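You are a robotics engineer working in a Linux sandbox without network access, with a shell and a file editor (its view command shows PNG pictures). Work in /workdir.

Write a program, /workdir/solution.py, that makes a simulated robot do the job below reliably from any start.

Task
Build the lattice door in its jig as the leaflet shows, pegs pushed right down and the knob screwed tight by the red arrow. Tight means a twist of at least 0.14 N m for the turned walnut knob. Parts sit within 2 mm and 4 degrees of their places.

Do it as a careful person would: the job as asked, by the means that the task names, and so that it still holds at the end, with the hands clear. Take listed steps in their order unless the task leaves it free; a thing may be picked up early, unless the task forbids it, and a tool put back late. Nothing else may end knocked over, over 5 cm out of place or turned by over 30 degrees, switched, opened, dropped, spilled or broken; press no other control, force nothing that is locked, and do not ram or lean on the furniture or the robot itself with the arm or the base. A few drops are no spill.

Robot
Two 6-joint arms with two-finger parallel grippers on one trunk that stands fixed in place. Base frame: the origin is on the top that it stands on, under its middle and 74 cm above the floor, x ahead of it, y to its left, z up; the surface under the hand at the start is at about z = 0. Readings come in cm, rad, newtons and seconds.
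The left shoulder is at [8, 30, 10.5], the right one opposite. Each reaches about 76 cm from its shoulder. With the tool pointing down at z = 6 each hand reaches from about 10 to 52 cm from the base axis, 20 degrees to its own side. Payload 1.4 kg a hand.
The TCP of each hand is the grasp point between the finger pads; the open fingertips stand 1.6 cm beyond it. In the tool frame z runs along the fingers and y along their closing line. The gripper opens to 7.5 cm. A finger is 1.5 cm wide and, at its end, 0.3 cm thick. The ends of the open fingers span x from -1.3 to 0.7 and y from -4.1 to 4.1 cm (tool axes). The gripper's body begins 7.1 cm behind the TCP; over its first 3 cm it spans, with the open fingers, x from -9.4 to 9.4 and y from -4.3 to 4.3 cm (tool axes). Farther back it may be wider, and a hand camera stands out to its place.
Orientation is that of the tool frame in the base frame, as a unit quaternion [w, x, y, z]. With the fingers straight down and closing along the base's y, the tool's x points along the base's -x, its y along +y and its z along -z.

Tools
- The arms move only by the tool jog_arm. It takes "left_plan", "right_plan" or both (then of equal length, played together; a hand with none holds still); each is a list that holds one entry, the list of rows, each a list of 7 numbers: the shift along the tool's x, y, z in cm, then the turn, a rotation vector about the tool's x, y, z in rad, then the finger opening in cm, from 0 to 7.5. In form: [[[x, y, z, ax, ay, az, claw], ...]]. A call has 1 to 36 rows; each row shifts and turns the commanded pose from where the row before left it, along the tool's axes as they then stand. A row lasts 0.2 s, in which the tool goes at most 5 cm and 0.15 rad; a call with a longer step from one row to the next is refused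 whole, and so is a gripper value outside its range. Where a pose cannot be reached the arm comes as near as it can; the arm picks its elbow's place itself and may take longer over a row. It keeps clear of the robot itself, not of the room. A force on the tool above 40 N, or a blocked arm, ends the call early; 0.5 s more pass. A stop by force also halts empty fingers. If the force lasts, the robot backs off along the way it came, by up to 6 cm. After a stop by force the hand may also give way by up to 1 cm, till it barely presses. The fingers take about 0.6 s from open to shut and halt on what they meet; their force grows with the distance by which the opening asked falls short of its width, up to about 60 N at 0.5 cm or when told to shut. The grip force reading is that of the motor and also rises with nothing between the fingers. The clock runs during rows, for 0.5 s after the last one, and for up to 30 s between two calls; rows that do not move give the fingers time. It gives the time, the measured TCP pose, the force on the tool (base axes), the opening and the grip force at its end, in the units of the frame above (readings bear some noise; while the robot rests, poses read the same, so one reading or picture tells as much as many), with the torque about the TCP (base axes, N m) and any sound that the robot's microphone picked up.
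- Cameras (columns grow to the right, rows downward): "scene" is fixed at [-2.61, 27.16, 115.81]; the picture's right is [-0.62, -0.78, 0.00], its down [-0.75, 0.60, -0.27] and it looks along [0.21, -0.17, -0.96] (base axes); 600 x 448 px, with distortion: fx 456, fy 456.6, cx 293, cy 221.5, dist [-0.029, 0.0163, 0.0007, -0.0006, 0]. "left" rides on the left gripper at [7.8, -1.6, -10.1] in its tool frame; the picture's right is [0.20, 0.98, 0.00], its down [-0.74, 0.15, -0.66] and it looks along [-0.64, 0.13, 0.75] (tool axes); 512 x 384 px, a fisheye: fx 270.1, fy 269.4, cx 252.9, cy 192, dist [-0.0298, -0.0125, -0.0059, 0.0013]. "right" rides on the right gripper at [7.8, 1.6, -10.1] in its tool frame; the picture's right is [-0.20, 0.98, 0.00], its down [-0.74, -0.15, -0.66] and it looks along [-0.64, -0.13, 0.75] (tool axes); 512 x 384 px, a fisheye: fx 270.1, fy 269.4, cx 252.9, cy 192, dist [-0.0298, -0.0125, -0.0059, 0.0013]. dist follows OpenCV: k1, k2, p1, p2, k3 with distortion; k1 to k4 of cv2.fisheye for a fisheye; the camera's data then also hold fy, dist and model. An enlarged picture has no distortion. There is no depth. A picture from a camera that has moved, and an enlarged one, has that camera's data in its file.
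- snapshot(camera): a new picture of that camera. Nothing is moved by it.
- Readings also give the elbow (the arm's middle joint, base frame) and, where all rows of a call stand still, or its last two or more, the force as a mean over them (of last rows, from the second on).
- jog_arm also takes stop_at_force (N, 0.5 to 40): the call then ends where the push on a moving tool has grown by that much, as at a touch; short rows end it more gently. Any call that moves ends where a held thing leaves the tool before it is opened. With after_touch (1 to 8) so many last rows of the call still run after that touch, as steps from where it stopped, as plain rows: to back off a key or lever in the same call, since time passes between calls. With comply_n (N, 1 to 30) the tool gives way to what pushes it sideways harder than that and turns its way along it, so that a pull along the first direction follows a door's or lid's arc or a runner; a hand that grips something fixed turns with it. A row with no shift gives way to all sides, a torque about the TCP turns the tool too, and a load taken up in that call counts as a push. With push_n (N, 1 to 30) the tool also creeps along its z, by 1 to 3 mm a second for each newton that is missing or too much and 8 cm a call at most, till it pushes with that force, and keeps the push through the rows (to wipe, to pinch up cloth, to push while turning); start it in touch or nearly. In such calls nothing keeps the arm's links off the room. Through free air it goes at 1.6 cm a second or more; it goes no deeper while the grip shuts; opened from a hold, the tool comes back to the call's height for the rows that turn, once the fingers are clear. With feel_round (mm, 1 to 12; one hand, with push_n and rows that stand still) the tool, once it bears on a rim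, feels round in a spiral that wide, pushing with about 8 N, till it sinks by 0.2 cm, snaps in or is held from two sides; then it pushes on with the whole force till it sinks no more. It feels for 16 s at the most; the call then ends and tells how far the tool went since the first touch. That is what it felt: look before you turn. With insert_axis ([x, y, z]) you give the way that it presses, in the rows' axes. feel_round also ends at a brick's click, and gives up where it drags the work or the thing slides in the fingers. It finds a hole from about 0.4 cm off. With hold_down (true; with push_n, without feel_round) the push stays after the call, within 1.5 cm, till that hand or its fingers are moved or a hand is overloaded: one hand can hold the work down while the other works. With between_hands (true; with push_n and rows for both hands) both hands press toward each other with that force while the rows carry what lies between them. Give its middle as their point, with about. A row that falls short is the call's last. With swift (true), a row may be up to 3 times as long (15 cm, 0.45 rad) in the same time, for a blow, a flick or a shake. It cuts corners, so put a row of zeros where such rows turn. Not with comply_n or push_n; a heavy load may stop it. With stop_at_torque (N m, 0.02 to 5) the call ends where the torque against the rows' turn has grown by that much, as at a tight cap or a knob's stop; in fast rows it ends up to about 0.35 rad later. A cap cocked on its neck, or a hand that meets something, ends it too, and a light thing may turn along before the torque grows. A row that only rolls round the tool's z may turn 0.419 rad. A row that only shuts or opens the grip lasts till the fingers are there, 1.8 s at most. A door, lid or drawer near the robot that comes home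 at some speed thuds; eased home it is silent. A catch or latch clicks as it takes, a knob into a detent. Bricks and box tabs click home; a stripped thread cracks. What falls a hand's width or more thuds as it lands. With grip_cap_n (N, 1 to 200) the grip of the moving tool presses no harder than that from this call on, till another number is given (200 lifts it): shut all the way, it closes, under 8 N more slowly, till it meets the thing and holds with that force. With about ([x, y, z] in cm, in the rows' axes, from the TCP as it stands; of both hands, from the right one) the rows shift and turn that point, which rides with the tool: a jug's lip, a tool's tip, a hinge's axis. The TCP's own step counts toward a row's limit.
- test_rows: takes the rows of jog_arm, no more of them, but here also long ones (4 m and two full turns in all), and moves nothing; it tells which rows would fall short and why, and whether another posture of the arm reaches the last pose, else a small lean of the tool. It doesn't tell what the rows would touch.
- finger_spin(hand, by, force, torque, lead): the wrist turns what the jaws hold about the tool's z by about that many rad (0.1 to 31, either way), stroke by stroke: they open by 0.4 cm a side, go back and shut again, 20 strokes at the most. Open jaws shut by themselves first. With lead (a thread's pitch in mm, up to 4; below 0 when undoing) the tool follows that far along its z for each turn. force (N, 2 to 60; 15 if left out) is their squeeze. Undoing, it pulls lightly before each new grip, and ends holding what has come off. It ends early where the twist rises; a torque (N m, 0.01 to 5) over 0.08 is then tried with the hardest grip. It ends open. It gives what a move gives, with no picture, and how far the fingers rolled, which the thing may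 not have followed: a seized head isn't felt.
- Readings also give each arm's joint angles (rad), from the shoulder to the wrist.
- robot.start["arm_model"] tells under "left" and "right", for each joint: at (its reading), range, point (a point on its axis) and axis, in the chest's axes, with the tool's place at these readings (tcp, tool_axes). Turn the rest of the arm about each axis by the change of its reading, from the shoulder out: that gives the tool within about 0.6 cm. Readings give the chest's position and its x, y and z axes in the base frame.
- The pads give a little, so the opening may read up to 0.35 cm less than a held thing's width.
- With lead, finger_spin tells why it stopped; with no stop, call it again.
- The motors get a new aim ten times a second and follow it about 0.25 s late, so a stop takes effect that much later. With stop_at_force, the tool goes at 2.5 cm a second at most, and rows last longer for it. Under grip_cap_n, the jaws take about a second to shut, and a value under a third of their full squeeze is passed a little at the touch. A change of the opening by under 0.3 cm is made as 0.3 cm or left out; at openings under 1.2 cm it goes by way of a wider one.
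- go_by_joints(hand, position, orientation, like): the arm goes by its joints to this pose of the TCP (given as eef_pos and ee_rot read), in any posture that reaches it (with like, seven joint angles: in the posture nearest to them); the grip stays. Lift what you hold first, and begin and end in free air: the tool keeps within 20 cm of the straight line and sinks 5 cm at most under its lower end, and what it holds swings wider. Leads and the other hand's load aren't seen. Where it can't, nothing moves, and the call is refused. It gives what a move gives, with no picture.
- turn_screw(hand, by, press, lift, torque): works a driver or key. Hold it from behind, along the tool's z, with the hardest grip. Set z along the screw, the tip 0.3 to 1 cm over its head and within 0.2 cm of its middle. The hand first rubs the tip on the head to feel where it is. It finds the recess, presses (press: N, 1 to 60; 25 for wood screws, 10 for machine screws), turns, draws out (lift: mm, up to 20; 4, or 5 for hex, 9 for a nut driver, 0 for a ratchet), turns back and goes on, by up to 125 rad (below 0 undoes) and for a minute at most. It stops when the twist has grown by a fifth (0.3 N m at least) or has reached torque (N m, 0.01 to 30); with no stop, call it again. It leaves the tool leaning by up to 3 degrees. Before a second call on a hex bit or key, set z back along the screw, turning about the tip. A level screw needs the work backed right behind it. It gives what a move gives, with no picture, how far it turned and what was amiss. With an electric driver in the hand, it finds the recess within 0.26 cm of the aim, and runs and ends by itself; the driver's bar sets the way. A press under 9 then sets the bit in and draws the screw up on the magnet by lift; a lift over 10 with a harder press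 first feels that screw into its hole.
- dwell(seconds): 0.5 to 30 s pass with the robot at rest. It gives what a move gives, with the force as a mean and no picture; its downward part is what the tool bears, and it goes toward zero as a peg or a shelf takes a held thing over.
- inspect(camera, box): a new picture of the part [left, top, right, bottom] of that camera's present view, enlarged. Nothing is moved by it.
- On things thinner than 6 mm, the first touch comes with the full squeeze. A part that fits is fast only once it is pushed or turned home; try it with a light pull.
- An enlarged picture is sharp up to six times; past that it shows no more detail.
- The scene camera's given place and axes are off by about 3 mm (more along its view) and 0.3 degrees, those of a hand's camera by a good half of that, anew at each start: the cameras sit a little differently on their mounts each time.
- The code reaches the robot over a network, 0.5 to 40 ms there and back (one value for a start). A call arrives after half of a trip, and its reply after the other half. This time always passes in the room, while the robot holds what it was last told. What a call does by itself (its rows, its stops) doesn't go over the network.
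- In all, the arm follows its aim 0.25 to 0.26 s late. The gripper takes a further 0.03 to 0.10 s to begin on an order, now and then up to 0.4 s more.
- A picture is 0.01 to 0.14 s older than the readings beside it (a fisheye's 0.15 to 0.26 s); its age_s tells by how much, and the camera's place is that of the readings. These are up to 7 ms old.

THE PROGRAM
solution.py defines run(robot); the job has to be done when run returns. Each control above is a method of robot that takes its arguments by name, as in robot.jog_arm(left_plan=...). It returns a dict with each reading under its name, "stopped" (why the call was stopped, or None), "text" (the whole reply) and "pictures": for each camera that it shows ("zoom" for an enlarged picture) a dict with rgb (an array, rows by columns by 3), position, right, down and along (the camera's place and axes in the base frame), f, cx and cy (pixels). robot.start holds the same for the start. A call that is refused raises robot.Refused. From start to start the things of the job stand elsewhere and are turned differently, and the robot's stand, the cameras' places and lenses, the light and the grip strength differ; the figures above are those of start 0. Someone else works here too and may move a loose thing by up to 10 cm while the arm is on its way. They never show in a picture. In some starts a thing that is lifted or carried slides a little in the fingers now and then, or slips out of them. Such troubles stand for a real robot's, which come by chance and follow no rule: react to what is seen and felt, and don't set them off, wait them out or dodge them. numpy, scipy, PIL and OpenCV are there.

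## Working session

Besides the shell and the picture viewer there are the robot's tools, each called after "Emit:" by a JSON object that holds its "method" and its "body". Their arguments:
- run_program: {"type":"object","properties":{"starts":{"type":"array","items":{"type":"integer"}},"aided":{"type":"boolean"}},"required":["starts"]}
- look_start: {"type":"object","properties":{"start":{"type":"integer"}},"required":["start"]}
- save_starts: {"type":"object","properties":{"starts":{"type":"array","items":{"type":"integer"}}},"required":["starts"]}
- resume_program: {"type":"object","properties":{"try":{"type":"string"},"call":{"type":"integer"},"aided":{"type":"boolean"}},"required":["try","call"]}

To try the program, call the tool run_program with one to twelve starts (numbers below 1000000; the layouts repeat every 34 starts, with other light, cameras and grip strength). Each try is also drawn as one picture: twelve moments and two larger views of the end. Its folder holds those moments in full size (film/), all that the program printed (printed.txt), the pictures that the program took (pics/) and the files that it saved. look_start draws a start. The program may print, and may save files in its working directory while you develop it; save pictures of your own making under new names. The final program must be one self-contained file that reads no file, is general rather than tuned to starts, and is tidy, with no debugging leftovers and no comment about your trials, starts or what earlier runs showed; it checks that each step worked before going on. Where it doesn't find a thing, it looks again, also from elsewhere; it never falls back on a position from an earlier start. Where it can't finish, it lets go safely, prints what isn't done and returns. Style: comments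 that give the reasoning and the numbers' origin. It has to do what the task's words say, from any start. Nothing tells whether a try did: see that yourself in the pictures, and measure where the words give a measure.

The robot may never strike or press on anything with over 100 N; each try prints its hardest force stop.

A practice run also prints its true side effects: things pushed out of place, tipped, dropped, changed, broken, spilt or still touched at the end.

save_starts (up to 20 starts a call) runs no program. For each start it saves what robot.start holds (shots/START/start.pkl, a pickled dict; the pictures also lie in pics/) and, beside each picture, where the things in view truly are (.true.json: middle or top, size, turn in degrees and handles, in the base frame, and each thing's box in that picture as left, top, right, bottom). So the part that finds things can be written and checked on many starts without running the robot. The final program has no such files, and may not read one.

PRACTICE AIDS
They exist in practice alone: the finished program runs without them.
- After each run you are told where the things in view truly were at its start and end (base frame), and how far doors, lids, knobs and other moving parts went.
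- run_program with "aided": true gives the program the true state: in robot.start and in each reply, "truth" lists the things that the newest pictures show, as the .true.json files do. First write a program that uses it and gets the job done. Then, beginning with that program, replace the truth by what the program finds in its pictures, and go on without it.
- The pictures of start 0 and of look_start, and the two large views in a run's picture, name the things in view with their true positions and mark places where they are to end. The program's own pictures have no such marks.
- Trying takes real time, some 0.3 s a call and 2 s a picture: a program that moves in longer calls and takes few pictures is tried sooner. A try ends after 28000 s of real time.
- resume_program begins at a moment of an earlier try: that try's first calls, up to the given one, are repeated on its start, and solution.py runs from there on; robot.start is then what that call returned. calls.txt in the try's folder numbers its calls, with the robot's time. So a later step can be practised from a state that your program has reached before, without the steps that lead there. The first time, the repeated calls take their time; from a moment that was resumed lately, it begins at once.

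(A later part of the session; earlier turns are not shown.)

```bash
cd /workdir && sed -n 261,500p parts/50_survey* 
```

```text
            spare = 2 * half[0] - length
            if -1.5 - 1.5 * half[2] < spare < 1.5 + 0.9 * half[0]:
                for shift in (0,) if abs(spare) < 1 else (-spare / 2, 0, spare / 2):
                    for where in resting(ground, middle + shift * rot(yaw * Z)[:, 0], yaw, kind, rest):
                        yield kind, where


def seated(ground, kind, where, eye):
    """A single view tells depth badly: move a fitted pose along the line of sight till it rests on the ground.
    Returns that pose, if it is near, and how far the part's ends had to go."""
    frame, sight = axis_frame(kind, where), where[:3, 3] - eye
    rest = max(kind.rests, key=lambda r: (r[2, 2] * where[2, 2] + (frame @ r)[0, 2] * where[0, 2] + (frame @ r)[1, 2] * where[1, 2])
               if kind.round else np.sum((kind.twins @ inv(where) @ frame @ r)[:, range(3), range(3)], axis=1).max())
    options = []
    for option in resting(ground, where[:3, 3], heading(frame[:3, 0]), kind, rest):
        option = shifted(option, sight * [1, 1, 0] * (option[2, 3] - where[2, 3]) / sight[2])
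        option = min(option @ kind.twins, key=lambda twin: gap(twin, where)[1])
        distance, angle = gap(option, where)
        options.append((distance + np.abs((option - where)[2, :3]) @ kind.half * 0.7, option))
    distance, option = min(options, key=lambda pair: pair[0])
    return (option if distance < 1.1 else where), distance


def axis_frame(kind, where):
    """A level frame at a part's middle, with its x along the part."""
    axis = where[:3, 2] if kind.round else where[:3, 0]
    return pose(where[:3, 3], rot(heading(axis) * Z))


def filling(view, shape, where, others):
    """The pixels that a shape covers, one in four of them, with the material that it shows at each."""
    labels = np.full(view.rgb.shape[:2], OTHER, np.uint8)
    for block in shape.blocks:
        corners = apply(where, block.corners)
        hull = cv2.convexHull(np.round(8 * view.project(corners)).astype(np.int32))
        cv2.fillConvexPoly(labels, hull, block.material, shift=3)
    rows, columns = 2 * np.argwhere(labels[::2, ::2] != OTHER).T
    pixels = np.column_stack([columns, rows])
    seen = ~view.hidden(view.on_level(pixels, where[2, 3] + 0.2), others)
    return view.rgb[rows[seen], columns[seen]], labels[rows[seen], columns[seen]]


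def weigh(view, kind, where, doubt, others):
    """Fit a part to a view. Returns the evidence for it and its pose. The evidence, in pixels along the part,
    is that of the edges that agree and of the inside that has the right colour, less what fails to show."""
    fit = match([view], [(kind.shape, where)], axis_frame(kind, where), doubt, others)
    weigh.fit = fit  #DBG
    where = fit.motion @ where
    colours, labels = filling(view, kind.shape, where, others)
    if not fit.traces or len(labels) < 8:
        return -1.0, where
    trace, own = fit.traces[0], np.sum(view.palette.shares(colours) * KIN[labels], axis=1).mean()
    outline = trace.outline * trace.length
    edges = (trace.agreed - np.where(trace.outline, 0.22, 0.06)) @ trace.length
    fit.own = own, edges / (outline.sum() + 30)  #DBG
    if own < 0.45 or edges < 0.08 * (outline.sum() + 30):
        return -1.0, where
    # Where a whole stretch of the part shows no outline on either side, the part is not there.
    stretch = ((apply(inv(where), trace.points)[:, 0] + 15) / 1.5).astype(int)
    lengths = np.bincount(stretch, outline)
    missing = lengths @ (np.bincount(stretch, outline * trace.agreed) < 0.15 * lengths)
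    return edges - 2 * missing + (own - 0.7) * outline.sum(), where


def right_way_round(views, kind, where, others):
    """A long part fills the same box after a half turn about any axis. With the pose held fast, the edges that
    these four share count alike, and the notches and laps decide."""
    turns, merits = [np.eye(4)] + [turned(math.pi * axis) for axis in (X, Y, Z)], np.zeros(4)
    for view in views:
        fitted = match([view], [(kind.shape, where)], where, [0.15, 0.15, 0.15, 0.02, 0.01, 0.01], others).motion @ where
        for k, turn in enumerate(turns):
            fit = match([view], [(kind.shape, fitted @ turn)], where, [0.02] + [1e-3] * 2 + [1e-4] * 3, others)
            merits[k] += sum((trace.agreed - np.where(trace.outline, 0.3, 0.15)) @ trace.length for trace in fit.traces)
    log("   round", kind.name, merits.astype(int))  #DBG
    return where @ turns[merits.argmax()]


def has_stud(view, stile):
    """Whether brass shows where the stud of an upright stile would stand."""
    points = STUD + list(itertools.product(*[np.linspace(-0.7, 0.7, 15)] * 2, [0]))
    shares = view.palette.shares(view.colours(view.project(apply(stile, points))[None]))[0]
    return np.mean(shares[:, BRASS] > 0.6) > 0.06


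Strip = collections.namedtuple("Strip", "material middle yaw length")


def axis_points(strip, beyond=0.0):
    return strip.middle + np.outer(np.linspace(-1, 1, 9) * (strip.length / 2 + beyond), rot(strip.yaw * Z)[:, 0])


def find_strips(bench, views, middle=(0, 0, 0), radius=200, doubted=()):
    """Strips of the parts' colours that these views show, apart from the parts that are known and not doubted."""
    chart = bench_map(bench, 0.2 if radius > 8 else 0.1, middle, radius)
    chart.points[:, 2] += Room(bench.fixtures(combs=False)).heights(chart.points)
    known = [(thing.kind.shape, thing.pose, 0.35) for thing in bench.loose if thing not in doubted]
    if bench.leaflet:
        known.append((Shape([box(*np.outer(bench.leaflet[1], (-1, 1)), WHITE)], spacing=50), bench.leaflet[0], 0.3))

    def unexplained(view, rgb, pixels):
        """A part may have fallen on the door, so built-in parts explain only their own colours."""
        shares, beyond = view.palette.shares(rgb)[:, [CHERRY, MAPLE, WALNUT]], view.on_level(pixels, 0)
        for material, margin, columns in ((CHERRY, 0.3, [0]), (MAPLE, 0.25, [1]), (WALNUT, 0.25, [0, 2])):
            bodies = [(t.kind.shape, t.pose, margin) for t in bench.placed.values() if t.kind.material == material]
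            if bodies:
                shares[np.ix_(view.hidden(beyond, bodies), columns)] = 0
        return shares

    shares, _ = chart.blend(views, unexplained, known)
    cherry, maple, walnut = (cv2.blur(shares[..., k], (3, 3)) for k in range(3))
    # Walnut that stands on wood shines as red as cherry, but cherry parts are all broad.
    broad = cv2.morphologyEx((cherry > 0.5).astype(np.uint8), cv2.MORPH_OPEN, np.ones((int(1.2 / chart.cell),) * 2))
    slim = (cherry + walnut > 0.5) & (cv2.dilate(broad, np.ones((int(1.8 / chart.cell),) * 2)) == 0)
    for material, mask, width, least in ((CHERRY, broad > 0, 2.8, 8), (MAPLE, maple > 0.5, 0.8, 1.5), (WALNUT, slim, 0.9, 0.27)):
        count, labels = cv2.connectedComponents(cv2.dilate(mask.astype(np.uint8), np.ones((5, 5))))
        for label in range(1, count):
            points = chart.points[(mask & (labels == label)).ravel()]
            while len(points):
                *strip, inside = strongest_strip(points, width)
                if inside.sum() * chart.cell ** 2 < least:
                    break
                yield Strip(material, *strip)
                local = (points - strip[0]) @ rot(strip[1] * Z)
                points = points[(np.abs(local[:, 0]) > strip[2] / 2 + 0.6) | (np.abs(local[:, 1]) > width / 2 + 0.6)]


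def covered(thing, strip):
    """The share of a strip that a part of its material explains."""
    inside = np.abs(apply(inv(thing.pose), axis_points(strip, -0.1 * strip.length))) < thing.kind.half + 1
    return inside.all(axis=1).mean() * (thing.kind.material == strip.material)


def overlap(a, b):
    """Whether much of one part lies over or under the other, or in it."""
    one, other = carried(a.pose, a.kind.spheres), carried(b.pose, b.kind.spheres)
    touching = cdist(one[:, :2], other[:, :2]) - one[:, 3:] - other[:, 3] < 0.1
    return a.kind.material == b.kind.material and max(touching.any(axis=0).mean(), touching.any(axis=1).mean()) > 0.4


def examine(bench, seed, kinds):
    """Look at a strip from half a radian to either side, where notches show as gaps and a standing peg differs
    from a lying one, and if need be from above. Add the parts that it is made of; those that were thought to lie
    there have to stand up to them."""
    arm, ends, views, found = nearer_arm(bench, seed.middle), axis_points(seed, 2.5), [], []
    rivals = [thing for thing in bench.loose if covered(thing, seed)]
    for slant in (-0.55, 0.55, 0):
        side = rot(seed.yaw * Z) @ rot(slant * X) @ Z
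        if not found and any(bench.go_to_one(arm, bench.vantages(arm, ends, distance + 0.3 * seed.length, side))
                             for distance in (17, 23, 30)):
            bearings(bench, arm)
            views.append(bench.view(arm, np.vstack([ends + 2.5 * way for way in (X, Y, -X, -Y, Z)])))
            views[-1].seed = seed  #DBG
            found = make_out(bench, views, seed, kinds, rivals) if len(views) > 1 else []
    log("id", seed.middle, len(views), [(t.kind.name[:5], face(t), int(t.evidence), t.dbg[2]) for t in sorted(found, key=lambda t: -t.evidence)[:4]], [(t.kind.name[:5], int(t.evidence)) for t in rivals])  #DBG
    bench.loose, others = [thing for thing in bench.loose if thing not in rivals], bench.bodies(-0.25)
    for thing in sorted(found + rivals, key=lambda thing: -thing.evidence):
        if any(overlap(thing, known) for known in bench.loose + [t for t in bench.placed.values() if t.place[2] + 0.5 > thing.place[2]]):
            continue
        bench.loose.append(thing)
        if thing in found: dump("id", *thing.dbg[:2]); del thing.dbg  #DBG
        if thing in found and thing.kind.half[0] > 5:
            thing.pose = right_way_round(views, thing.kind, thing.pose, others)
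            if thing.kind in (STUDDED, PLAIN) and thing.pose[2, 2] > 0.9:
                thing.kind = STUDDED if any(has_stud(view, thing.pose) for view in views) else PLAIN
            arm.locate(views[-1:], [(thing.kind.shape, thing.pose)], others, looseness(arm, thing, 0.3))


def looseness(arm, thing, doubt):
    """The covariance of a loose part's pose in a tool's frame: if it lies level, its height is known."""
    up = np.abs(thing.pose[2, :3])
    slanted = (max(up[2], math.hypot(*up[:2])) if thing.kind.round else up.max()) < 0.9998
    return spread(inv(arm.tool) @ axis_frame(thing.kind, thing.pose),
                  [doubt, doubt, *([0.15, 0.1, 0.03] if slanted else [0.03, 0.004, 0.004]), doubt / max(thing.kind.half[0], 2)])


def make_out(bench, views, seed, kinds, rivals):
    """The parts that a strip may be. A guess that fits one view has to fit another, and should rest on the ground."""
    ground, others, found = Room(bench.fixtures(combs=False)), bench.bodies(-0.25), []
    for view in views:
        for strip in find_strips(bench, [view], seed.middle, seed.length / 2 + 5, rivals):
            if strip.material != seed.material or cdist(axis_points(strip), axis_points(seed)).min() > 2:
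                continue
            doubt = [0.5, 0.35, 0.2, 0.1, 0.02 + 0.1 / strip.length, 0.02 + 0.2 / strip.length]
            tried = [(*weigh(view, kind, where, doubt, others), kind) for kind, where in guesses(kinds, ground, *strip)]
            for (evidence, where, kind), other in itertools.product(sorted(tried, key=lambda entry: -entry[0])[:4], views):
                if evidence > 0 and other is not view:
                    more, second = weigh(other, kind, where, [0.25] * 3 + [0.05, 0.02, 0.02], others)
                    rest, afloat = seated(ground, kind, blend(where, second, 0.5), (view.camera + other.camera)[:3, 3] / 2)
                    doubtful = (gap(where, second)[0] / 1.2) ** 2 + np.clip((afloat - 0.5) / 1.4, 0, 0.7) ** 2
                    if more > 0:
                        found.append(Thing(kind, rest, (evidence + more) * math.exp(-doubtful)))
                        found[-1].dbg = other, weigh.fit, (int(evidence), int(more), round(gap(where, second)[0], 1), round(float(afloat), 1))  #DBG
    return found


def lacking(bench):
    """How many parts of each kind are still to be found (below 0: too many were made out)."""
    open_slots = [slot.kind for step in STEPS for slot in step if slot not in bench.placed]
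    return {kind: open_slots.count(kind) - sum(thing.kind is kind for thing in bench.loose) for kind in KINDS}


def examine_all(bench, seeds):
    """Examine the seeds that may be a lacking part: hand by hand, the nearest one next, but for those that a
    found part explains."""
    materials = {kind.material for kind, count in lacking(bench).items() if count > 0}
    kinds = list(dict.fromkeys(slot.kind for step in STEPS for slot in step if slot not in bench.placed))
    seeds, last = [seed for seed in seeds if seed.material in materials], bench.arms[0].tool[:3, 3]
    while seeds:
        seed = seeds.pop(int(np.argmin([np.linalg.norm(s.middle - last) + 100 * (s.middle[1] > 0) for s in seeds])))
        if all(covered(thing, seed) < 1 for thing in bench.loose):
            examine(bench, seed, kinds)
            last = seed.middle


def survey(bench):
    """Look over the whole bench, each time from other places, and examine all that is not known yet."""
    shift = (0, 1, -1)[bench.surveys % 3]
    bench.surveys += 1
    bench.loose = [thing for thing in bench.loose if lacking(bench)[thing.kind] >= 0]  # of too many, one is wrong
    xs, ys = np.add((-22, 0, 21), -5 * abs(shift)), np.linspace(BENCH_Y[0] + 12, BENCH_Y[1] - 12, 6) + 6 * shift
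    views = scan(bench, [apply(bench.jig, (x, y, 0)) for k, y in enumerate(ys) for x in xs[::(-1) ** k]])
    find_tray(bench, views)
    if bench.leaflet is None:
        find_leaflet(bench, views)
    examine_all(bench, find_strips(bench, views))
    inventory(bench)  #DBG
    bench.scan = [v.number for v in views]  #DBG


def look_round(bench, place):
    """Find what lies unknown within 18 cm of a place, and in an enlarged picture what is small and nearer."""
    place = place * [1, 1, 0]
    views = scan(bench, [place])
    if views:
        near = bench.view(nearer_arm(bench, place), place + 12 * np.array([X, Y, -X, -Y]))
        examine_all(bench, find_strips(bench, [near] + views, place, 18))
    inventory(bench)  #DBG
```

```bash
cd /workdir && cat parts/60_handling* parts/70_plan*
```

```text
# ------------------------------------------------------------------------------- taking and putting down

HOVER = 4.0  # height over a grip from which a hand takes its last look and comes down
SPARES = (2.0, 1.0, 0.55)  # by how much the fingers open wider than a part: amply, or else more narrowly
STEEP = -0.58  # the tool's z has to point down this much, or the palm meets the bench


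def stance(arm, room, kind, where, grip, spare):
    """The tool's pose in which this arm has that grip on a part at this pose, with room to open; or None."""
    tools, options = where @ kind.twins @ grip.tool, []
    for tool in tools[tools[:, 2, 2] < STEEP]:
        q = arm.reach(tool, 0.12)
        above = None if q is None else arm.reach(raised(tool, HOVER), 0.1)
        if above is not None:
            options.append((0.2 * abs(q[5]) - min(slack(q), 0.5), tool, q, above))
    for _, tool, q, above in sorted(options, key=lambda option: option[0]):
        openings = (min(grip.width + share * spare, 7.8) for share in (1.3, 0.6, 0))
        if all(room.clearance(arm.spheres(q, opening, False)) > -0.05 for opening in openings):
            if arm.allowed(q) and arm.allowed(above):
                return tool
    return None


def close_ups(bench, arm, kind, where):
    """A view of the part as far as it lies ahead of the fingers, and for a long part a nearer one too."""
    points = carried(inv(arm.tool) @ where, kind.spheres)[:, :3]
    views = []
    for far in (30, 5)[:1 + (kind.half[0] > 5)]:
        ahead = points[(points[:, 0] > min(-2.5, points[:, 0].max() - 3)) & (points[:, 0] < max(far, points[:, 0].min() + 4))]
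        views.append(bench.view(arm, np.vstack([apply(arm.tool, ahead + 2 * way) for way in (X, Y, -X, -Y)])))
    return views


def ends_show(kind, fit):
    """A part that has been shifted along its length fits its long edges just as well, and maybe a notch too. So
    the outline across the end that is best in view has to show, and the other if it is over 25 px long."""
    lengths, agreed = np.zeros((2, 2))
    for trace in fit.traces:
        rows = kind.shape.rows[trace.row]
        across = trace.length * trace.outline * (np.abs(unit(rows[:, 3:6])[:, 0]) < 0.8)
        ends = across * (np.outer((-1, 1), rows[:, 0]) > kind.half[0] - 0.25)
        lengths, agreed = lengths + ends.sum(axis=1), agreed + ends @ trace.agreed
    fit.ends = np.round(agreed / (lengths + 1e-9), 2), lengths.astype(int)  #DBG
    return np.all(agreed >= 0.12 * lengths * (lengths >= min(lengths.max(), 25)))


def slid(views, kind, where, others):
    """Few edges tell where a part lies along its length, so a fit may miss that; try it at one place after another."""
    starts = [where @ pose(along * X) for along in np.arange(-1.5, 1.6, 0.25)]
    fits = [match(views, [(kind.shape, start)], start, [0.1, 0.02, 0.02, 0.005, 0.002, 0.002], others) for start in starts]
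    found = [(fit.score, fit.motion @ start) for fit, start in zip(fits, starts) if fit.sound and ends_show(kind, fit)]
    log("  slid", [(round(s, 2), round((inv(where) @ w)[0, 3], 2)) for s, w in found])  #DBG
    return max(found, key=lambda entry: entry[0], default=(0, None))[1]


def sight(bench, arm, thing, doubt):
    """Fit a loose part anew; someone may have moved it. If it has not gone far, it still rests on the same ground,
    so it tells the hand's height too."""
    kind, others = thing.kind, bench.bodies(-0.25)
    views = close_ups(bench, arm, kind, thing.pose) + [bench.view(arm) for _ in range(int(kind.half[0] > 5))]
    before = arm.tool  #DBG
    fit = arm.locate(views, [(kind.shape, thing.pose)], others, looseness(arm, thing, doubt))
    dump("sight", views[0], fit)  #DBG
    if fit: log("  sight %.2f %d" % (fit.score, fit.support), deg(untwist(inv(thing.pose) @ fit.motion @ thing.pose)), "arm", (arm.tool - before)[:3, 3], "ends", kind.round or (ends_show(kind, fit), *fit.ends))  #DBG
    moved = fit and fit.motion @ thing.pose
    doubted = sum(np.linalg.norm(place - thing.place) < 0.7 for place in bench.misses) > 2  # and found here each time
    if fit and kind.round:  # its turn about its own axis does not show
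        moved[:3, :3] = swung(thing.pose[:3, 2], moved[:3, 2]) @ thing.pose[:3, :3]
    elif fit and not (ends_show(kind, fit) or doubted):
        moved = slid(views, kind, moved, others)
    if moved is None or np.any(np.abs((inv(thing.pose) @ moved)[:3, 3]) > (1 if kind.round else 1.5, 1, 1)):
        raise Trouble(f"the {kind.name} is not where it was")
    thing.pose = moved


def squared(kind, hold):
    """A hold as the shut pads leave it: the part midway between them, and square to them."""
    axes = hold[:3, :3]
    if kind.round:
        now, then = axes[:, 2], unit(axes[:, 2] * [1, 0, 1])
    else:
        now = axes[:, np.abs(axes[1]).argmax()]
        then = np.sign(now[1]) * Y
    square = pose(1.1 * Z, swung(now, then)) @ pose(-1.1 * Z) @ hold
    return shifted(square, -square[1, 3] * Y)


def measure_hold(bench, arm, views=None, doubt=1.0):
    """Fit the held part. It may have slid or tipped between the pads, but hardly in any other way."""
    kind, tool = arm.load, arm.tool
    views = views or close_ups(bench, arm, kind, tool @ arm.hold)
    fit = match(views, [(kind.shape, tool @ arm.hold)], tool @ pose(1.1 * Z),
                np.multiply([0.12, 0.04, 0.1, 0.012, 0.03, 0.012], doubt), bench.bodies(-0.03))
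    for view in views: dump("hold", view, fit)  #DBG
    hold = inv(tool) @ fit.motion @ tool @ arm.hold
    log("  hold %.2f %d" % (fit.score, fit.support), deg(untwist(pose(-1.1 * Z) @ hold @ inv(arm.hold) @ pose(1.1 * Z))), "sd", fit.covariance is not None and deg(np.sqrt(np.diag(fit.covariance))))  #DBG
    if not fit.sound:
        return False
    arm.hold = hold
    return True


def close_on(bench, arm, thing, grip, grasp, press=0.0):
    """From the hover, come down on a part till the tool has the pose grasp in the part's frame, and shut. With
    press, the hand is aimed that much lower, so that fingertips that should skim the ground surely do."""
    sight(bench, arm, thing, 0.4)
    arm.steer(raised(thing.pose @ grasp, 1.7))
    sight(bench, arm, thing, 0.1)
    for height in (0.6, 0):
        arm.steer(raised(thing.pose @ grasp, height))
    if gap(arm.tool, thing.pose @ grasp)[0] > 0.5:
        log("  miss", (arm.tool - thing.pose @ grasp)[:3, 3], arm.lag)  #DBG
        raise Trouble(f"the fingers met something beside the {thing.kind.name}")
    arm.settle(thing.pose @ grasp, 0.08, 3)
    log("  grasp miss", deg(untwist(inv(thing.pose @ grasp) @ arm.tool)), "sag", (arm.aim - arm.read)[:3, 3], press)  #DBG
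    if press:
        arm.glide([shifted(thing.pose @ grasp, -press * Z)])
    arm.play(opening=0, rest=2, grip_cap_n=200)
    width = (grip.after or grip).width
    log("  width", arm.width, width, arm.reply[arm.name + "_finger_force"])  #DBG
    # The pads give, so the opening reads a little under the part's width.
    if not max(0.15, width - 0.4) < arm.width < width + 0.1:
        arm.play(opening=grip.width + SPARES[1], rest=2)
        raise Trouble(f"the fingers did not get the {thing.kind.name} squarely")
    arm.load, arm.hold = thing.kind, squared(thing.kind, inv(arm.tool) @ thing.pose)


def take(bench, arm, thing, grip, spare):
    """Pick a loose part up, and learn how it sits in the fingers. If that fails, its place needs a look."""
    kind = thing.kind
    tool = stance(arm, bench.room(arm, thing, parked=True), kind, thing.pose, grip, spare)
    tips, underside = ((spheres @ [0, 0, 1, -1]).min() for spheres in (
        carried(tool, hand_spheres(grip.width + spare)), carried(thing.pose, kind.spheres)))
    bench.misses.append(thing.place)
    bench.travel(arm, raised(tool, HOVER), grip.width + spare)
    bench.loose.remove(thing)
    bench.hints.append(thing.place)
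    close_on(bench, arm, thing, grip, inv(thing.pose) @ tool, 0.3 * (tips < underside + 0.15 and kind is not KNOB))
    arm.rise(HOVER + 0.5)
    if not (measure_hold(bench, arm, doubt=1 + 2 * bool(grip.after)) or measure_hold(bench, arm, doubt=3) or kind is PEG):
        raise Trouble(f"the {kind.name} is not to be seen in the fingers")
    bench.hints.pop()
    bench.misses = [place for place in bench.misses if np.linalg.norm(place - bench.misses[-1]) > 2]


def let_go(arm, spare):
    """Open the fingers and draw them out."""
    arm.load = arm.hold = None
    arm.play(opening=arm.width + spare + 0.1, rest=2)
    arm.rise(HOVER + 0.5)


def carry_over(bench, arm, grip, where, height=HOVER):
    """Carry the held part to above this pose, which it then has in place of any twin."""
    kind = arm.load
    tool = stance(arm, bench.room(arm, parked=True), kind, where, grip, SPARES[2])
    if tool is None:
        raise Trouble(f"there is no room to put the {kind.name} down")
    arm.hold = min(arm.hold @ kind.twins, key=lambda hold: gap(tool @ hold, where)[1])
    bench.travel(arm, shifted(where, height * Z) @ inv(arm.hold))


def set_down(bench, arm, grip, where):
    """Put the held part on the mat. The arm is soft, so aiming 0.2 cm too low just makes sure of the touch."""
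    carry_over(bench, arm, grip, where)
    measure_hold(bench, arm, doubt=1.5)
    for height in (1.5, 0.4, -0.2):
        arm.steer(shifted(where, height * Z) @ inv(arm.hold))
    log("  set down", deg(untwist(inv(where) @ arm.tool @ arm.hold)))  #DBG
    if (arm.tool @ arm.hold - where)[2, 3] > 0.9:
        bench.misses.append(where[:3, 3])
        bench.hints.append(where[:3, 3])
        raise Trouble(f"something lies under the {arm.load.name}")
    bench.loose.append(Thing(arm.load, shifted(where, (arm.tool @ arm.hold - where)[:3, 3] * [1, 1, 0])))
    let_go(arm, SPARES[0])


def hand_over(bench, giver, held, where, grip):
    """Let the other hand take the held part over in the air, with that grip."""
    kind, taker = giver.load, bench.other(giver)
    carry_over(bench, giver, held, where, 0)
    measure_hold(bench, giver, doubt=1.5)
    thing, room = Thing(kind, giver.tool @ giver.hold), bench.room(taker)
    room.spheres = giver.spheres(giver.q, loaded=False) + [0, 0, 0, 0.2]
    tool = stance(taker, room, kind, thing.pose, grip, SPARES[0])
    if tool is None:
        raise Trouble(f"the {kind.name} has slid too far to be handed over")
    taker.swing(bench.route(taker, inverse(taker.base, taker.aim_for(raised(tool, HOVER))), bench.room(taker)), grip.width + SPARES[0])
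    close_on(bench, taker, thing, grip, inv(thing.pose) @ tool)
    let_go(giver, SPARES[0])
    bench.park(giver)
    if not measure_hold(bench, taker, doubt=2):
        raise Trouble(f"the {kind.name} is not to be seen in the fingers")


# ------------------------------------------------------------------------------------------------ planning

# One carry: an arm takes the part with a grip, opening by a spare, and leaves it at a target (None: its slot).
# With a relay, which is a pose in the air and a grip, the other hand takes the part over on the way.
Carry = collections.namedtuple("Carry", "cost arm grip spare target relay", defaults=(None, None, None))


def slot_pose(bench, slot):
    """Where a part has to go so as to meet the earlier parts as they lie: a least-squares shift and turn."""
    rows, values = list(np.diag([0.05, 0.05, 0.5])), [0, 0, 0]
    for guide, x, y, axes in slot.guides:
        point = np.array([x, y, BOARD + 1.2])
        moved = apply(inv(bench.jig) @ bench.placed[guide].pose @ inv(guide.pose), point) - point
        lever = np.cross(Z, point - slot.pose[:3, 3])
        for k in map("xy".index, axes):
            rows.append([k == 0, k == 1, lever[k]])
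            values.append(moved[k])
    x, y, turn = np.linalg.lstsq(np.array(rows, float), values, rcond=None)[0]
    return bench.jig @ pose(slot.pose[:3, 3] + (x, y, 0), rot(turn * Z) @ slot.pose[:3, :3])


def ways_to_take(bench, thing):
    """All the grips that either arm can have on a loose part, the best first. After setbacks, chance has a
    say, so that the same mistake is not made again and again."""
    found, missed = [], sum(np.linalg.norm(place - thing.place) < 2 for place in bench.misses)
    for grips in (thing.kind.grips, thing.kind.last_resorts):
        for arm in bench.arms if missed > 1 or all(carry.cost > 3.5 for carry in found) else ():
            room = bench.room(arm, thing, parked=True)
            for grip in grips:
                tools = ((spare, stance(arm, room, thing.kind, thing.pose, grip, spare)) for spare in SPARES)
                spare, tool = next((pair for pair in tools if pair[1] is not None), (0, None))
                if spare:
                    # The hand comes down up to 0.2 cm off, so it is better to have that much room on all sides.
                    tight = -room.clearance(carried(tool, hand_spheres(grip.width + spare)) + [0, 0, 0.25, 0.25])
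                    cost = grip.cost + SPARES.index(spare) ** 2 + 10 * max(tight - 0.03, 0) + missed
                    found.append(Carry(cost + bench.rng.uniform(0, 0.6) * min(bench.setbacks, 4), arm, grip, spare))
    return sorted(found, key=lambda carry: carry.cost)


def ways_to_fit(bench, slot, without):
    """All the grips with which either arm can put a part in its slot, the best first, once a loose part is gone.
    They come from above, and to be spun, the knob has to stand right on the tool's axis."""
    found, where = [], slot_pose(bench, slot)
    grips = [grip for grip in slot.kind.grips if grip.tool[2, 2] < (-0.999 if slot.kind is KNOB else -0.8)]
    for arm in bench.arms:
        room = bench.room(arm, without, parked=True)
        across = 0.06 * max(0, 3 - arm.side * where[1, 3])  # on the other hand's side, that hand cannot look on
        found += [Carry(grip.cost + across, arm, grip) for grip in grips
                  if stance(arm, room, slot.kind, where, grip, SPARES[1]) is not None]
    return sorted(found, key=lambda carry: carry.cost)


def free_places(bench, thing, rest, arms, margin):
    """Poses in this rest on the bare mat, with a margin free all round; those handiest for the arms first."""
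    kind, room = thing.kind, bench.room(arms[0], thing, parked=True)
    room.halves[0] = 0  # the mat itself is no obstacle, but any place where a hand has failed is
    room.spheres = np.vstack([room.spheres] + [(*place, 1) for place in bench.misses])
    spots = bench_map(bench, margin + 0.5).points * [1, 1, 0]
    away = np.max([np.abs(np.linalg.norm(spots - arm.foot * [1, 1, 0], axis=1) - 33) for arm in arms], axis=0)
    for spot in spots[np.argsort(away + 0.02 * np.linalg.norm(spots - thing.place, axis=1))[:np.sum(away < 20)]]:
        for yaw in np.arange(1 if kind.round and abs(rest[2, 2]) > 0.9 else 16) * math.pi / 8:
            where = pose(spot, rot(yaw * Z)) @ rest
            spheres = carried(where, kind.spheres) + [0, 0, 0, margin]
            on_bench = np.all(np.abs(apply(inv(bench.jig), spheres[:, :3])[:, :2]) < np.array([27, BENCH_Y[1] - 6]))
            if on_bench and room.clearance(spheres) > 0:
                yield where


def suits(kind, rest, grip):
    """Whether the hand comes from above and clears the mat when it has this grip on a part in this rest."""
    tools = rest @ kind.twins @ (grip.after or grip).tool
    tool = tools[tools[:, 2, 2].argmin()]
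    return tool[2, 2] < STEEP and (carried(tool, hand_spheres(grip.width)) @ [0, 0, 1, -1]).min() > -0.05


def by_way_of_mat(bench, thing, rest, firsts, seconds, effort):
    """The best carry with one of the first grips to a free place, from which one of the second grips can take
    the part on. With more effort, more grips and tighter places are tried."""
    kind, rooms = thing.kind, {arm: bench.room(arm, thing, parked=True) for arm in bench.arms}
    options = []
    for arms in itertools.product(bench.arms, repeat=2):
        lists = [list(itertools.islice((c for c in carries if c.arm is arm and suits(kind, rest, c.grip)), 4 * effort))
                 for arm, carries in zip(arms, (firsts, seconds))]
        places = free_places(bench, thing, rest, arms, 2.5 if effort == 1 else 1.3) if all(lists) else ()
        for where in itertools.islice(places, 150 * effort):
            ends = (next((c for c in carries if stance(c.arm, rooms[c.arm], kind, where, c.grip.after or c.grip, SPARES[0])
                          is not None), None) for carries in lists)
            ends = list(itertools.takewhile(bool, ends))
            if len(ends) == 2:
                options.append(ends[0]._replace(cost=1.5 + 0.3 * ends[0].cost + ends[1].cost, target=where))
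                break
    return min(options, key=lambda carry: carry.cost, default=None)


def meeting(bench, thing, carry):
    """A relay in which the other hand gets a long part a quarter turn nearer to its top. The part is rolled
    by 45 degrees, so that each hand comes from its own side."""
    kind, giver, taker, held = thing.kind, carry.arm, bench.other(carry.arm), carry.grip.after or carry.grip
    rooms, options = [bench.room(arm, thing, parked=True) for arm in (giver, taker)], []
    grips = [grip for grip in kind.grips if abs(grip.tool[0, 2]) < 0.01
             and kind.turns_left(pose(axes=DOWN) @ inv(grip.tool)) == kind.turns_left(thing.pose) - 1]
    for x, yaw, roll in itertools.product((30, 36), np.arange(12) * math.pi / 6, (-math.pi / 4, math.pi / 4)):
        where = pose((x, 0, 13), rot(yaw * Z) @ rot(roll * X)) @ kind.rest_of(thing.pose)
        first = stance(giver, rooms[0], kind, where, held, SPARES[0])
        if first is not None and giver.side * first[1, 2] < -0.4:
            rooms[1].spheres = giver.spheres(giver.reach(first), held.width, False) + [0, 0, 0, 0.6]
            for grip in grips:
                second = stance(taker, rooms[1], kind, where, grip, SPARES[0])
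                if second is not None:
                    ease = min(slack(arm.reach(tool @ pose(-back * Z), -1)) for back in (0, HOVER + 1)
                               for arm, tool in ((giver, first), (taker, second)))
                    options += [(grip.cost - 3 * ease, where, grip)] * bool(ease > 0.1)
                    break
    return min(options, key=lambda option: option[0], default=())[1:]


def any_way(bench, kind):
    return [Carry(grip.cost, arm, grip) for grip in kind.grips for arm in bench.arms]


def detour(bench, thing, takes, fits, effort):
    """A carry that leaves a part handier for its slot, and a quarter turn nearer to upright if it is not."""
    kind, turns, anyhow = thing.kind, thing.kind.turns_left(thing.pose), any_way(bench, thing.kind)
    onward = fits if turns < 2 else anyhow
    for rest in (rest for rest in kind.rests if kind.turns_left(rest) == max(turns - 1, 0)):
        if kind.round or not turns:
            carry = by_way_of_mat(bench, thing, rest, takes, onward, effort)
            if carry or not turns:
                return carry
            anyhow = [carry for carry in anyhow if suits(kind, rest, carry.grip)]
            break
        for carry in takes[:12 * effort]:
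            relay = meeting(bench, thing, carry)
            last = relay and by_way_of_mat(bench, thing, rest, [Carry(0, bench.other(carry.arm), relay[1])], onward, effort)
            if last:
                return carry._replace(cost=carry.cost + last.cost, target=last.target, relay=relay)
    # It cannot be turned from where it lies, so it is first brought to a better place.
    return by_way_of_mat(bench, thing, kind.rest_of(thing.pose), takes, anyhow, effort) if effort > 1 else None


def plan(bench, things, slot, effort):
    """The best next carry that brings one of these parts on its way to a slot, and that part; or nothing."""
    takes, fits = {thing: ways_to_take(bench, thing) for thing in things}, ways_to_fit(bench, slot, things[0] if len(things) == 1 else None)
    extra = {(carry.arm, id(carry.grip)): carry.cost - carry.grip.cost for carry in fits}
    options = [(carry._replace(cost=carry.cost + extra[carry.arm, id(carry.grip)]), thing)
               for thing in things for carry in takes[thing] if (carry.arm, id(carry.grip)) in extra]
    for thing in sorted(filter(takes.get, things), key=lambda thing: takes[thing][0].cost + 3 * slot.kind.turns_left(thing.pose)):
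        if fits and all(carry.target is None and carry.cost > fits[0].cost + 1.5 for carry, _ in options):
            carry = detour(bench, thing, takes[thing], fits, effort)
            options += [(carry, thing)] if carry else []
    return min(options, key=lambda option: option[0].cost, default=())
```

```bash
cd /workdir && cat parts/80_fitting* 
```

```text
# ------------------------------------------------------------------------------------------------- fitting

# The play of the joints is less than the arms' stick and slip, so each part is led in by touch, as by hand. It
# comes down with one end raised (lift), leaning (roll) and set back (along, across), till its lowest corner is
# below the height at which it has to fit between others (entry) by sink. It slides till that corner meets the
# walls, is laid level and righted along them, and then goes down. The frame has walls on one side only; a stile
# could wander 0.3 cm from them, so it is held against them (bias, in N) till it is let go.
Lead = collections.namedtuple("Lead", "entry sink lift roll along across sides bias", defaults=(0,))
STILE_LEAD = Lead(0.54, 0.54, 0.9, 0, 0.3, 0.1, (-1,), 2)
BAR_LEAD = Lead(1.2, 0.17, 0.5, 0.35, 0.25, 0.22, (1, -1))
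LEADS = {STUDDED: STILE_LEAD, PLAIN: STILE_LEAD, RAIL: Lead(0.8, 0.8, 1.15, 0, 0.3, 0.14, (1,)),
         PEG: Lead(1.6, 0.15, 0, 0.3, 0, 0.3, (1, -1)), LONG: BAR_LEAD, SHORT: BAR_LEAD,
         BRACE: Lead(1.2, 0.4, 0.7, 0, 0.35, 0, (1,)), KNOB: Lead(0.8, 0, 0, 0, 0, 0, (1,))}


def door(bench):
    return [(JIG, bench.jig)] + [(thing.kind.shape, thing.pose) for thing in bench.placed.values()]


def refit(bench, views, slots, doubt=0.05):
    """Fit parts of the door anew, within its plane. One that is in full view and does not show has come out."""
    for slot in list(slots):
        thing = bench.placed[slot]
        others = [(JIG, bench.jig, -0.03)] + [(t.kind.shape, t.pose, -0.01) for t in bench.placed.values() if t is not thing]
        fit = match(views, [(thing.kind.shape, thing.pose)], thing.pose,
                    [doubt, doubt, 1e-3, 1e-4, 1e-4, 1e-4 if thing.kind.round else doubt / thing.kind.half[0]], others)
        if fit.score < 0.17 and fit.support > 150:
            del bench.placed[slot]
            raise Trouble(f"the {thing.kind.name} has come out again")
        if fit.score > 0.12:
            thing.pose = fit.motion @ thing.pose
        if slot is list(bench.placed)[-1] or fit.score < 0.3 or gap(fit.motion, np.eye(4))[1] > 0.003: log("  refit %s %.2f %d" % (thing.kind.name, fit.score, fit.support), 10 * deg(untwist(inv(bench.jig @ slot.pose) @ thing.pose))[[0, 1, 5]] * [1, 1, 0.1], fit.covariance is not None and 10 * np.sqrt(np.diag(fit.covariance))[:2])  #DBG


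def review(bench, arm, slot, where, turn=0.0):
    """Look at the newest part from aslant (from a side that is turned by turn) and from above, and learn how the
    door's parts now lie. Returns the part's pose, if it shows, and the views from above."""
    kind, corners = slot.kind, apply(bench.jig, [(a * 11, b * 13.5, BOARD) for a, b in CORNERS])
    points = carried(where, kind.spheres)[:, :3]
    points, newest = np.vstack([points + 2.5 * way for way in (X, Y, -X, -Y)]), [(kind.shape, where, 0.3)]
    slants = [where[:3, :3] @ rot(turn * Z) @ rot(slant * X) @ Z for slant in (-0.7, 0.7)]
    choices = [c for distance in (19, 25, 32) for side in slants for c in bench.vantages(arm, points, distance, side)[:4]]
    aslant = [bench.view(arm, points)] if bench.go_to_one(arm, choices) else []
    if aslant and not arm.locate(aslant + [bench.view(arm)], door(bench), newest):
        aslant = []
    if not any(bench.go_to_one(arm, bench.vantages(arm, corners, distance + 3 * abs(turn))) for distance in (25, 30, 35)):
        return None, []
    views = [bench.view(arm, np.vstack([corner, blend(pose(corner), bench.jig, 1.08)[:3, 3] + BOARD * Z,
                                        (corner + corners) / 2])) for corner in corners]
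    if not arm.locate(views, [(JIG, bench.jig)], bench.bodies(0.1)[1:] + newest):
        return None, []
    refit(bench, views, bench.placed)
    tilt = 0.1 / max(kind.half[0], 2.5)
    fit = match(aslant + views, [(kind.shape, where)], where, [0.08, 0.08, 0.2, 0.03, tilt, tilt / 2], bench.bodies(-0.02))
    ends = apply(where, np.outer((-1, 1), kind.half * X))  #DBG
    log("  review %.2f %d" % (fit.score, fit.support), len(aslant), np.round(10 * (apply(fit.motion, ends) - ends), 1).tolist())  #DBG
    for view in aslant: dump("review", view, fit)  #DBG
    return (fit.motion @ where if fit.sound else None), views


def confirm(bench, arm, slot):
    """Book the newest part as home if one of three reviews finds it there: its ends within 0.19 cm of their places
    and no more than 0.15 cm too high. Otherwise it counts as loose again."""
    kind, ends, seen = slot.kind, np.outer((-1, 1), slot.kind.half * X), None
    for turn in (0, 0.8, -0.8):
        where = slot_pose(bench, slot)
        found, views = review(bench, arm, slot, where, turn)
        if found is not None:
            seen, misses = found, apply(found, ends) - apply(where, ends)
            if np.abs(misses[:, :2]).max() < 0.19 and misses[:, 2].max() < 0.15:
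                bench.placed[slot] = Thing(kind, where)
                return refit(bench, views, [slot])
    if seen is not None:
        bench.loose.append(Thing(kind, seen))
    raise Trouble(f"the {kind.name} is not home")


def watch(bench, arm, where, leaning):
    """A hand's camera hardly sees how high the ends of a part in its own fingers are. So the other hand goes
    to look on from the side, clear of the part's way: from here, by a leaning pose, to its place."""
    other, kind = bench.other(arm), arm.load
    postures = (arm.reach(part @ inv(arm.hold), -1) for part in (shifted(where, 5 * Z), leaning, where))
    here, lean, home = (arm.spheres(arm.q if q is None else q) for q in postures)
    points = apply(where, np.outer((-1, -0.7, 0, 0.7, 1), kind.half * X) + Z)
    abeam, choices = (arm.tool if kind.round else where)[:3, 1], []  # the fingers' closing line
    for distance in (22, 28, 35, 42):
        for tool, q in bench.vantages(other, points, distance + 0.4 * kind.half[0]):
            eye = apply(tool, other.mount[:3, 3])
            sight = unit(eye - points[2])
            hidden = shaded(eye, points, np.vstack([home[home[:, 3] > 1.5], other.trunk(q)])).mean()
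            if abs(sight @ abeam) > 0.3 and sight[2] > 0.45 and hidden < 0.5:
                cost = distance / 25 - 3 * min(abs(sight @ abeam), 0.65) - sight[2] + 3 * hidden + framing(other, tool, points)
                choices.append((cost, tool, q))
    choices.sort(key=lambda choice: choice[0])
    return bench.go_to_one(other, [choice[1:] for choice in choices], np.vstack([here, lean, home]))


def side_view(bench, arm, kind, where):
    """The watching hand's view of a part over the door, with that hand's place put right by the door."""
    points = carried(where, kind.spheres)[:, :3]
    view = bench.view(arm, np.vstack([points + 3.5 * way for way in (X, Y, -X, -Y)]))
    before = arm.tool  #DBG
    fit = arm.locate([view, bench.view(arm, apply(bench.jig, JIG.rows[:, :3]))], door(bench), [(kind.shape, where, 0.15)])
    log("  side", fit and "%.2f %d" % (fit.score, fit.support), (arm.tool - before)[:3, 3], "eye", unit(view.camera[:3, 3] - where[:3, 3]) @ where[:3, :3])  #DBG
    dump("side", view, fit)  #DBG
    return [view] if fit else []


def align(bench, arm, watched):
    """Over the door, learn where the hand truly is and how the part sits in it."""
    kind = arm.load
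    views = close_ups(bench, arm, kind, arm.tool @ arm.hold)
    held, before = [(kind.shape, arm.tool @ arm.hold, 0.1)], arm.tool
    fit = arm.locate(views + [bench.view(arm)], door(bench), held)
    log("  align", fit and "%.2f %d" % (fit.score, fit.support), (arm.tool - before)[:3, 3], fit and deg(np.sqrt(np.diag(fit.covariance))))  #DBG
    dump("align", views[0], fit)  #DBG
    beside = side_view(bench, bench.other(arm), kind, arm.tool @ arm.hold) if watched else []
    if beside:
        measure_hold(bench, arm, beside, [2, 0.3, 2, 0.3, 1.5, 0.3])
    return fit is not None and measure_hold(bench, arm, views + beside, [0.5, 1, 0.3, 1, 0.1, 1])


class Guide:
    """Moves a held part about its place. Its state tells how the leading corner is shifted (along, across, height)
    and the part turned about it (lift, roll, swerve), and how hard it pushes (forth, aside, down) and where
    (spot: 1 at the leading end, -1 at the other). Forth and aside are toward the walls."""

    def __init__(self, arm, where, end, side):
        self.arm, self.where, self.signs, kind = arm, where, np.array([end, side, 1]), arm.load
        self.corner = kind.half * [0 if kind.round else end, side * (kind is not BRACE), -1]
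        self.length = 2 * kind.half[0]
        self.state = dict.fromkeys("along across height lift roll swerve forth aside down spot".split(), 0.0)

    def tool(self, along, across, height, lift, roll, swerve, **_):
        end, side, _ = self.signs
        axes = rot(-end * side * swerve / self.length * Z) @ rot(end * lift / self.length * Y) @ rot(-side * roll * X)
        return self.where @ pose(self.corner + self.signs * (along, across, height), axes) @ pose(-self.corner) @ inv(self.arm.hold)

    def push(self, forth, aside, down, spot, **_):
        return apply(self.arm.hold, self.corner * [spot, 1, 1]), self.where[:3, :3] @ (self.signs * (forth, aside, -down))

    def steer(self, **changes):
        self.state.update(changes)
        self.arm.steer(self.tool(**self.state))

    def go(self, *legs):
        """Each leg is a number of rows and the changes that are made evenly over them."""
        states = []
        for rows, changes in legs:
            states += [{key: value + k / rows * (changes.get(key, value) - value) for key, value in self.state.items()}
                       for k in range(1, rows + 1)]
            self.state = states[-1]
        self.arm.glide([self.tool(**state) for state in states], [self.push(**state) for state in states])
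        self.tell()  #DBG

    def tell(self, tag=""):  #DBG
        now = inv(self.where) @ self.arm.tool @ self.arm.hold  #DBG
        log("   %-5s" % tag, np.round(10 * (apply(now, self.corner) - self.corner) * self.signs, 1), "far", np.round(10 * (apply(now, self.corner * [-1, 1, 1]) - self.corner * [-1, 1, 1]) * self.signs, 1)[1:], "roll %.1f" % np.degrees(rotvec(now[:3, :3])[0]))  #DBG

    def offset(self):
        """How far the part's middle is from home, along and across."""
        return ((inv(self.where) @ self.arm.tool @ self.arm.hold)[:3, 3] * self.signs)[:2]

    def height(self):
        """How far the higher end is from home."""
        ends = np.outer((1, -1), self.corner * X)
        return (apply(inv(self.where) @ self.arm.tool @ self.arm.hold, ends) - ends)[:, 2].max()


def lead_in(bench, guide, lead, watched):
    """One try at bringing a part home. Wood slides on wood at about half the force that presses it."""
    arm, kind = guide.arm, guide.arm.load
    guide.steer(height=lead.entry + 1.5)
    align(bench, arm, watched)
    guide.steer(along=-lead.along, across=-lead.across, lift=lead.lift, roll=lead.roll, spot=1, height=lead.entry + 1.2,
                swerve=-0.25 * lead.across * bool(lead.lift))
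    guide.steer(height=lead.entry + 0.7)
    align(bench, arm, False)
    guide.steer(height=lead.entry + 0.3)
    guide.tell("above")  #DBG
    guide.go((3, dict(height=lead.entry - lead.sink)), (2, dict(down=1.2 * (kind is not BRACE))))
    if lead.lift:
        # On its slope, a leaning corner runs to the wall by itself; the far end must not follow it over the rim.
        beside = dict(across=-0.04, swerve=-lead.across) if lead.roll else {}
        guide.go((6, dict(along=0, forth=2.8 if lead.roll else 2, **beside)))
        guide.go((5, dict(lift=0, spot=0, down=2, forth=1.5)))
    if lead.across:
        guide.go((5, dict(across=0, swerve=0, aside=1.5 if lead.roll else 3, forth=0.7 * guide.state["forth"])))
    else:
        guide.go((1, dict(spot=-1, down=1.5)), (3, dict(swerve=0.15)), (6, dict(swerve=-0.15)), (3, dict(swerve=0, spot=0)))
    if lead.roll:
        guide.go((8, dict(roll=0, down=2.5, forth=0.5 * guide.state["forth"], aside=1)))
    guide.go((2, dict(forth=0, aside=lead.bias, down=3)), (3, dict(height=min(guide.state["height"], max(guide.height() - 0.3, 0)))))
    for k in range(8):
        if guide.height() < 0.45 or not lead.roll:
            align(bench, arm, watched)
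            guide.tell("seen")  #DBG
        height = guide.height()
        if height < (0.5 if kind is PEG else 0.15) or height > lead.entry - 0.25 and k > (0 if lead.roll else 1):
            break
        # Rock it all round, and the most toward its place.
        pushes = np.clip(-15 * guide.offset(), -3, 3) + (2 + 0.5 * k) * np.array([(-1, 0), (0, -1), (1, 0), (0, 1)])
        guide.go((1, dict(height=max(height - 0.2, 0))), *[(3, dict(forth=a, aside=b)) for a, b in (*pushes, (0, lead.bias))])
    # A peg that has entered is never pulled out again, as the rail may come along; it is tamped down afterward.
    return guide.height() < (1.1 if kind is PEG else 0.15 if watched else 0.3)


def press_in(bench, arm, where, lead, side, watched):
    """Lead a part in, from either end in turn, and press it home."""
    for attempt in range(6):
        guide = Guide(arm, where, (1, -1)[attempt % 2], side)
        log("  attempt", attempt, guide.signs, deg(arm.lag))  #DBG
        if lead_in(bench, guide, lead, watched):
            guide.go((3, dict(height=0, down=5)), (2, {}), (3, dict(down=0.5)))
            return
        guide.go((2, dict(forth=0, aside=0, down=0)), (5, dict(height=lead.entry + 1.5)))
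        if watched and "other arm" in arm.reply["text"]:
            bench.park(bench.other(arm))
            watched = False
    raise Trouble(f"the {arm.load.name} does not go in")


def tamp(arm, where):
    """Push a peg right down with the shut fingertips, which may have met the rail while they held it."""
    axes = arm.tool[:3, :3]
    heights = TIP_CORNERS @ axes[2]
    tip = TIP_CORNERS[heights < heights.min() + 0.1].mean(axis=0)
    home = pose(where[:3, 3] + PEG.half[2] * Z - axes @ tip, axes)
    arm.play(opening=0)
    for height in (2.2, 1.5):
        arm.steer(shifted(home, height * Z))
    ramp = [(1.1, 0), (0.7, 0), (0.3, 0), (0, 0), (0, 4), (0, 8), (0, 12), (0, 12), (0, 12), (0, 6)]  # cm and N
    arm.glide([shifted(home, height * Z) for height, _ in ramp], [(tip, -force * Z) for _, force in ramp])
    log("  tamp", 10 * (arm.tool - home)[:3, 3])  #DBG
    arm.rise(HOVER)


def insert(bench, arm, slot, grip):
    kind, where, lead = slot.kind, slot_pose(bench, slot), LEADS[slot.kind]
    carry_over(bench, arm, grip, where)
    if kind.round:
        arm.hold = arm.hold @ turned(heading(arm.hold[1, :3]) * Z - math.pi / 2 * Z)
        where = where @ turned(heading((inv(where) @ arm.tool @ arm.hold)[:3, 0]) * Z)
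    leaning = {side: where @ pose((lead.entry + 1) * Z) @ turned(-side * lead.roll * X) for side in lead.sides}
    side = max(leaning, key=lambda s: slack(arm.reach(leaning[s] @ inv(arm.hold), -1)))
    watched = watch(bench, arm, where, leaning[side])
    log("  watched", watched)  #DBG
    if kind is KNOB:
        return start_thread(bench, arm, where, watched)
    press_in(bench, arm, where, lead, side, watched)
    bench.hints.append(where[:3, 3])
    let_go(arm, SPARES[1])
    if kind is PEG:
        tamp(arm, where)
    confirm(bench, arm, slot)
    bench.hints.pop()
```

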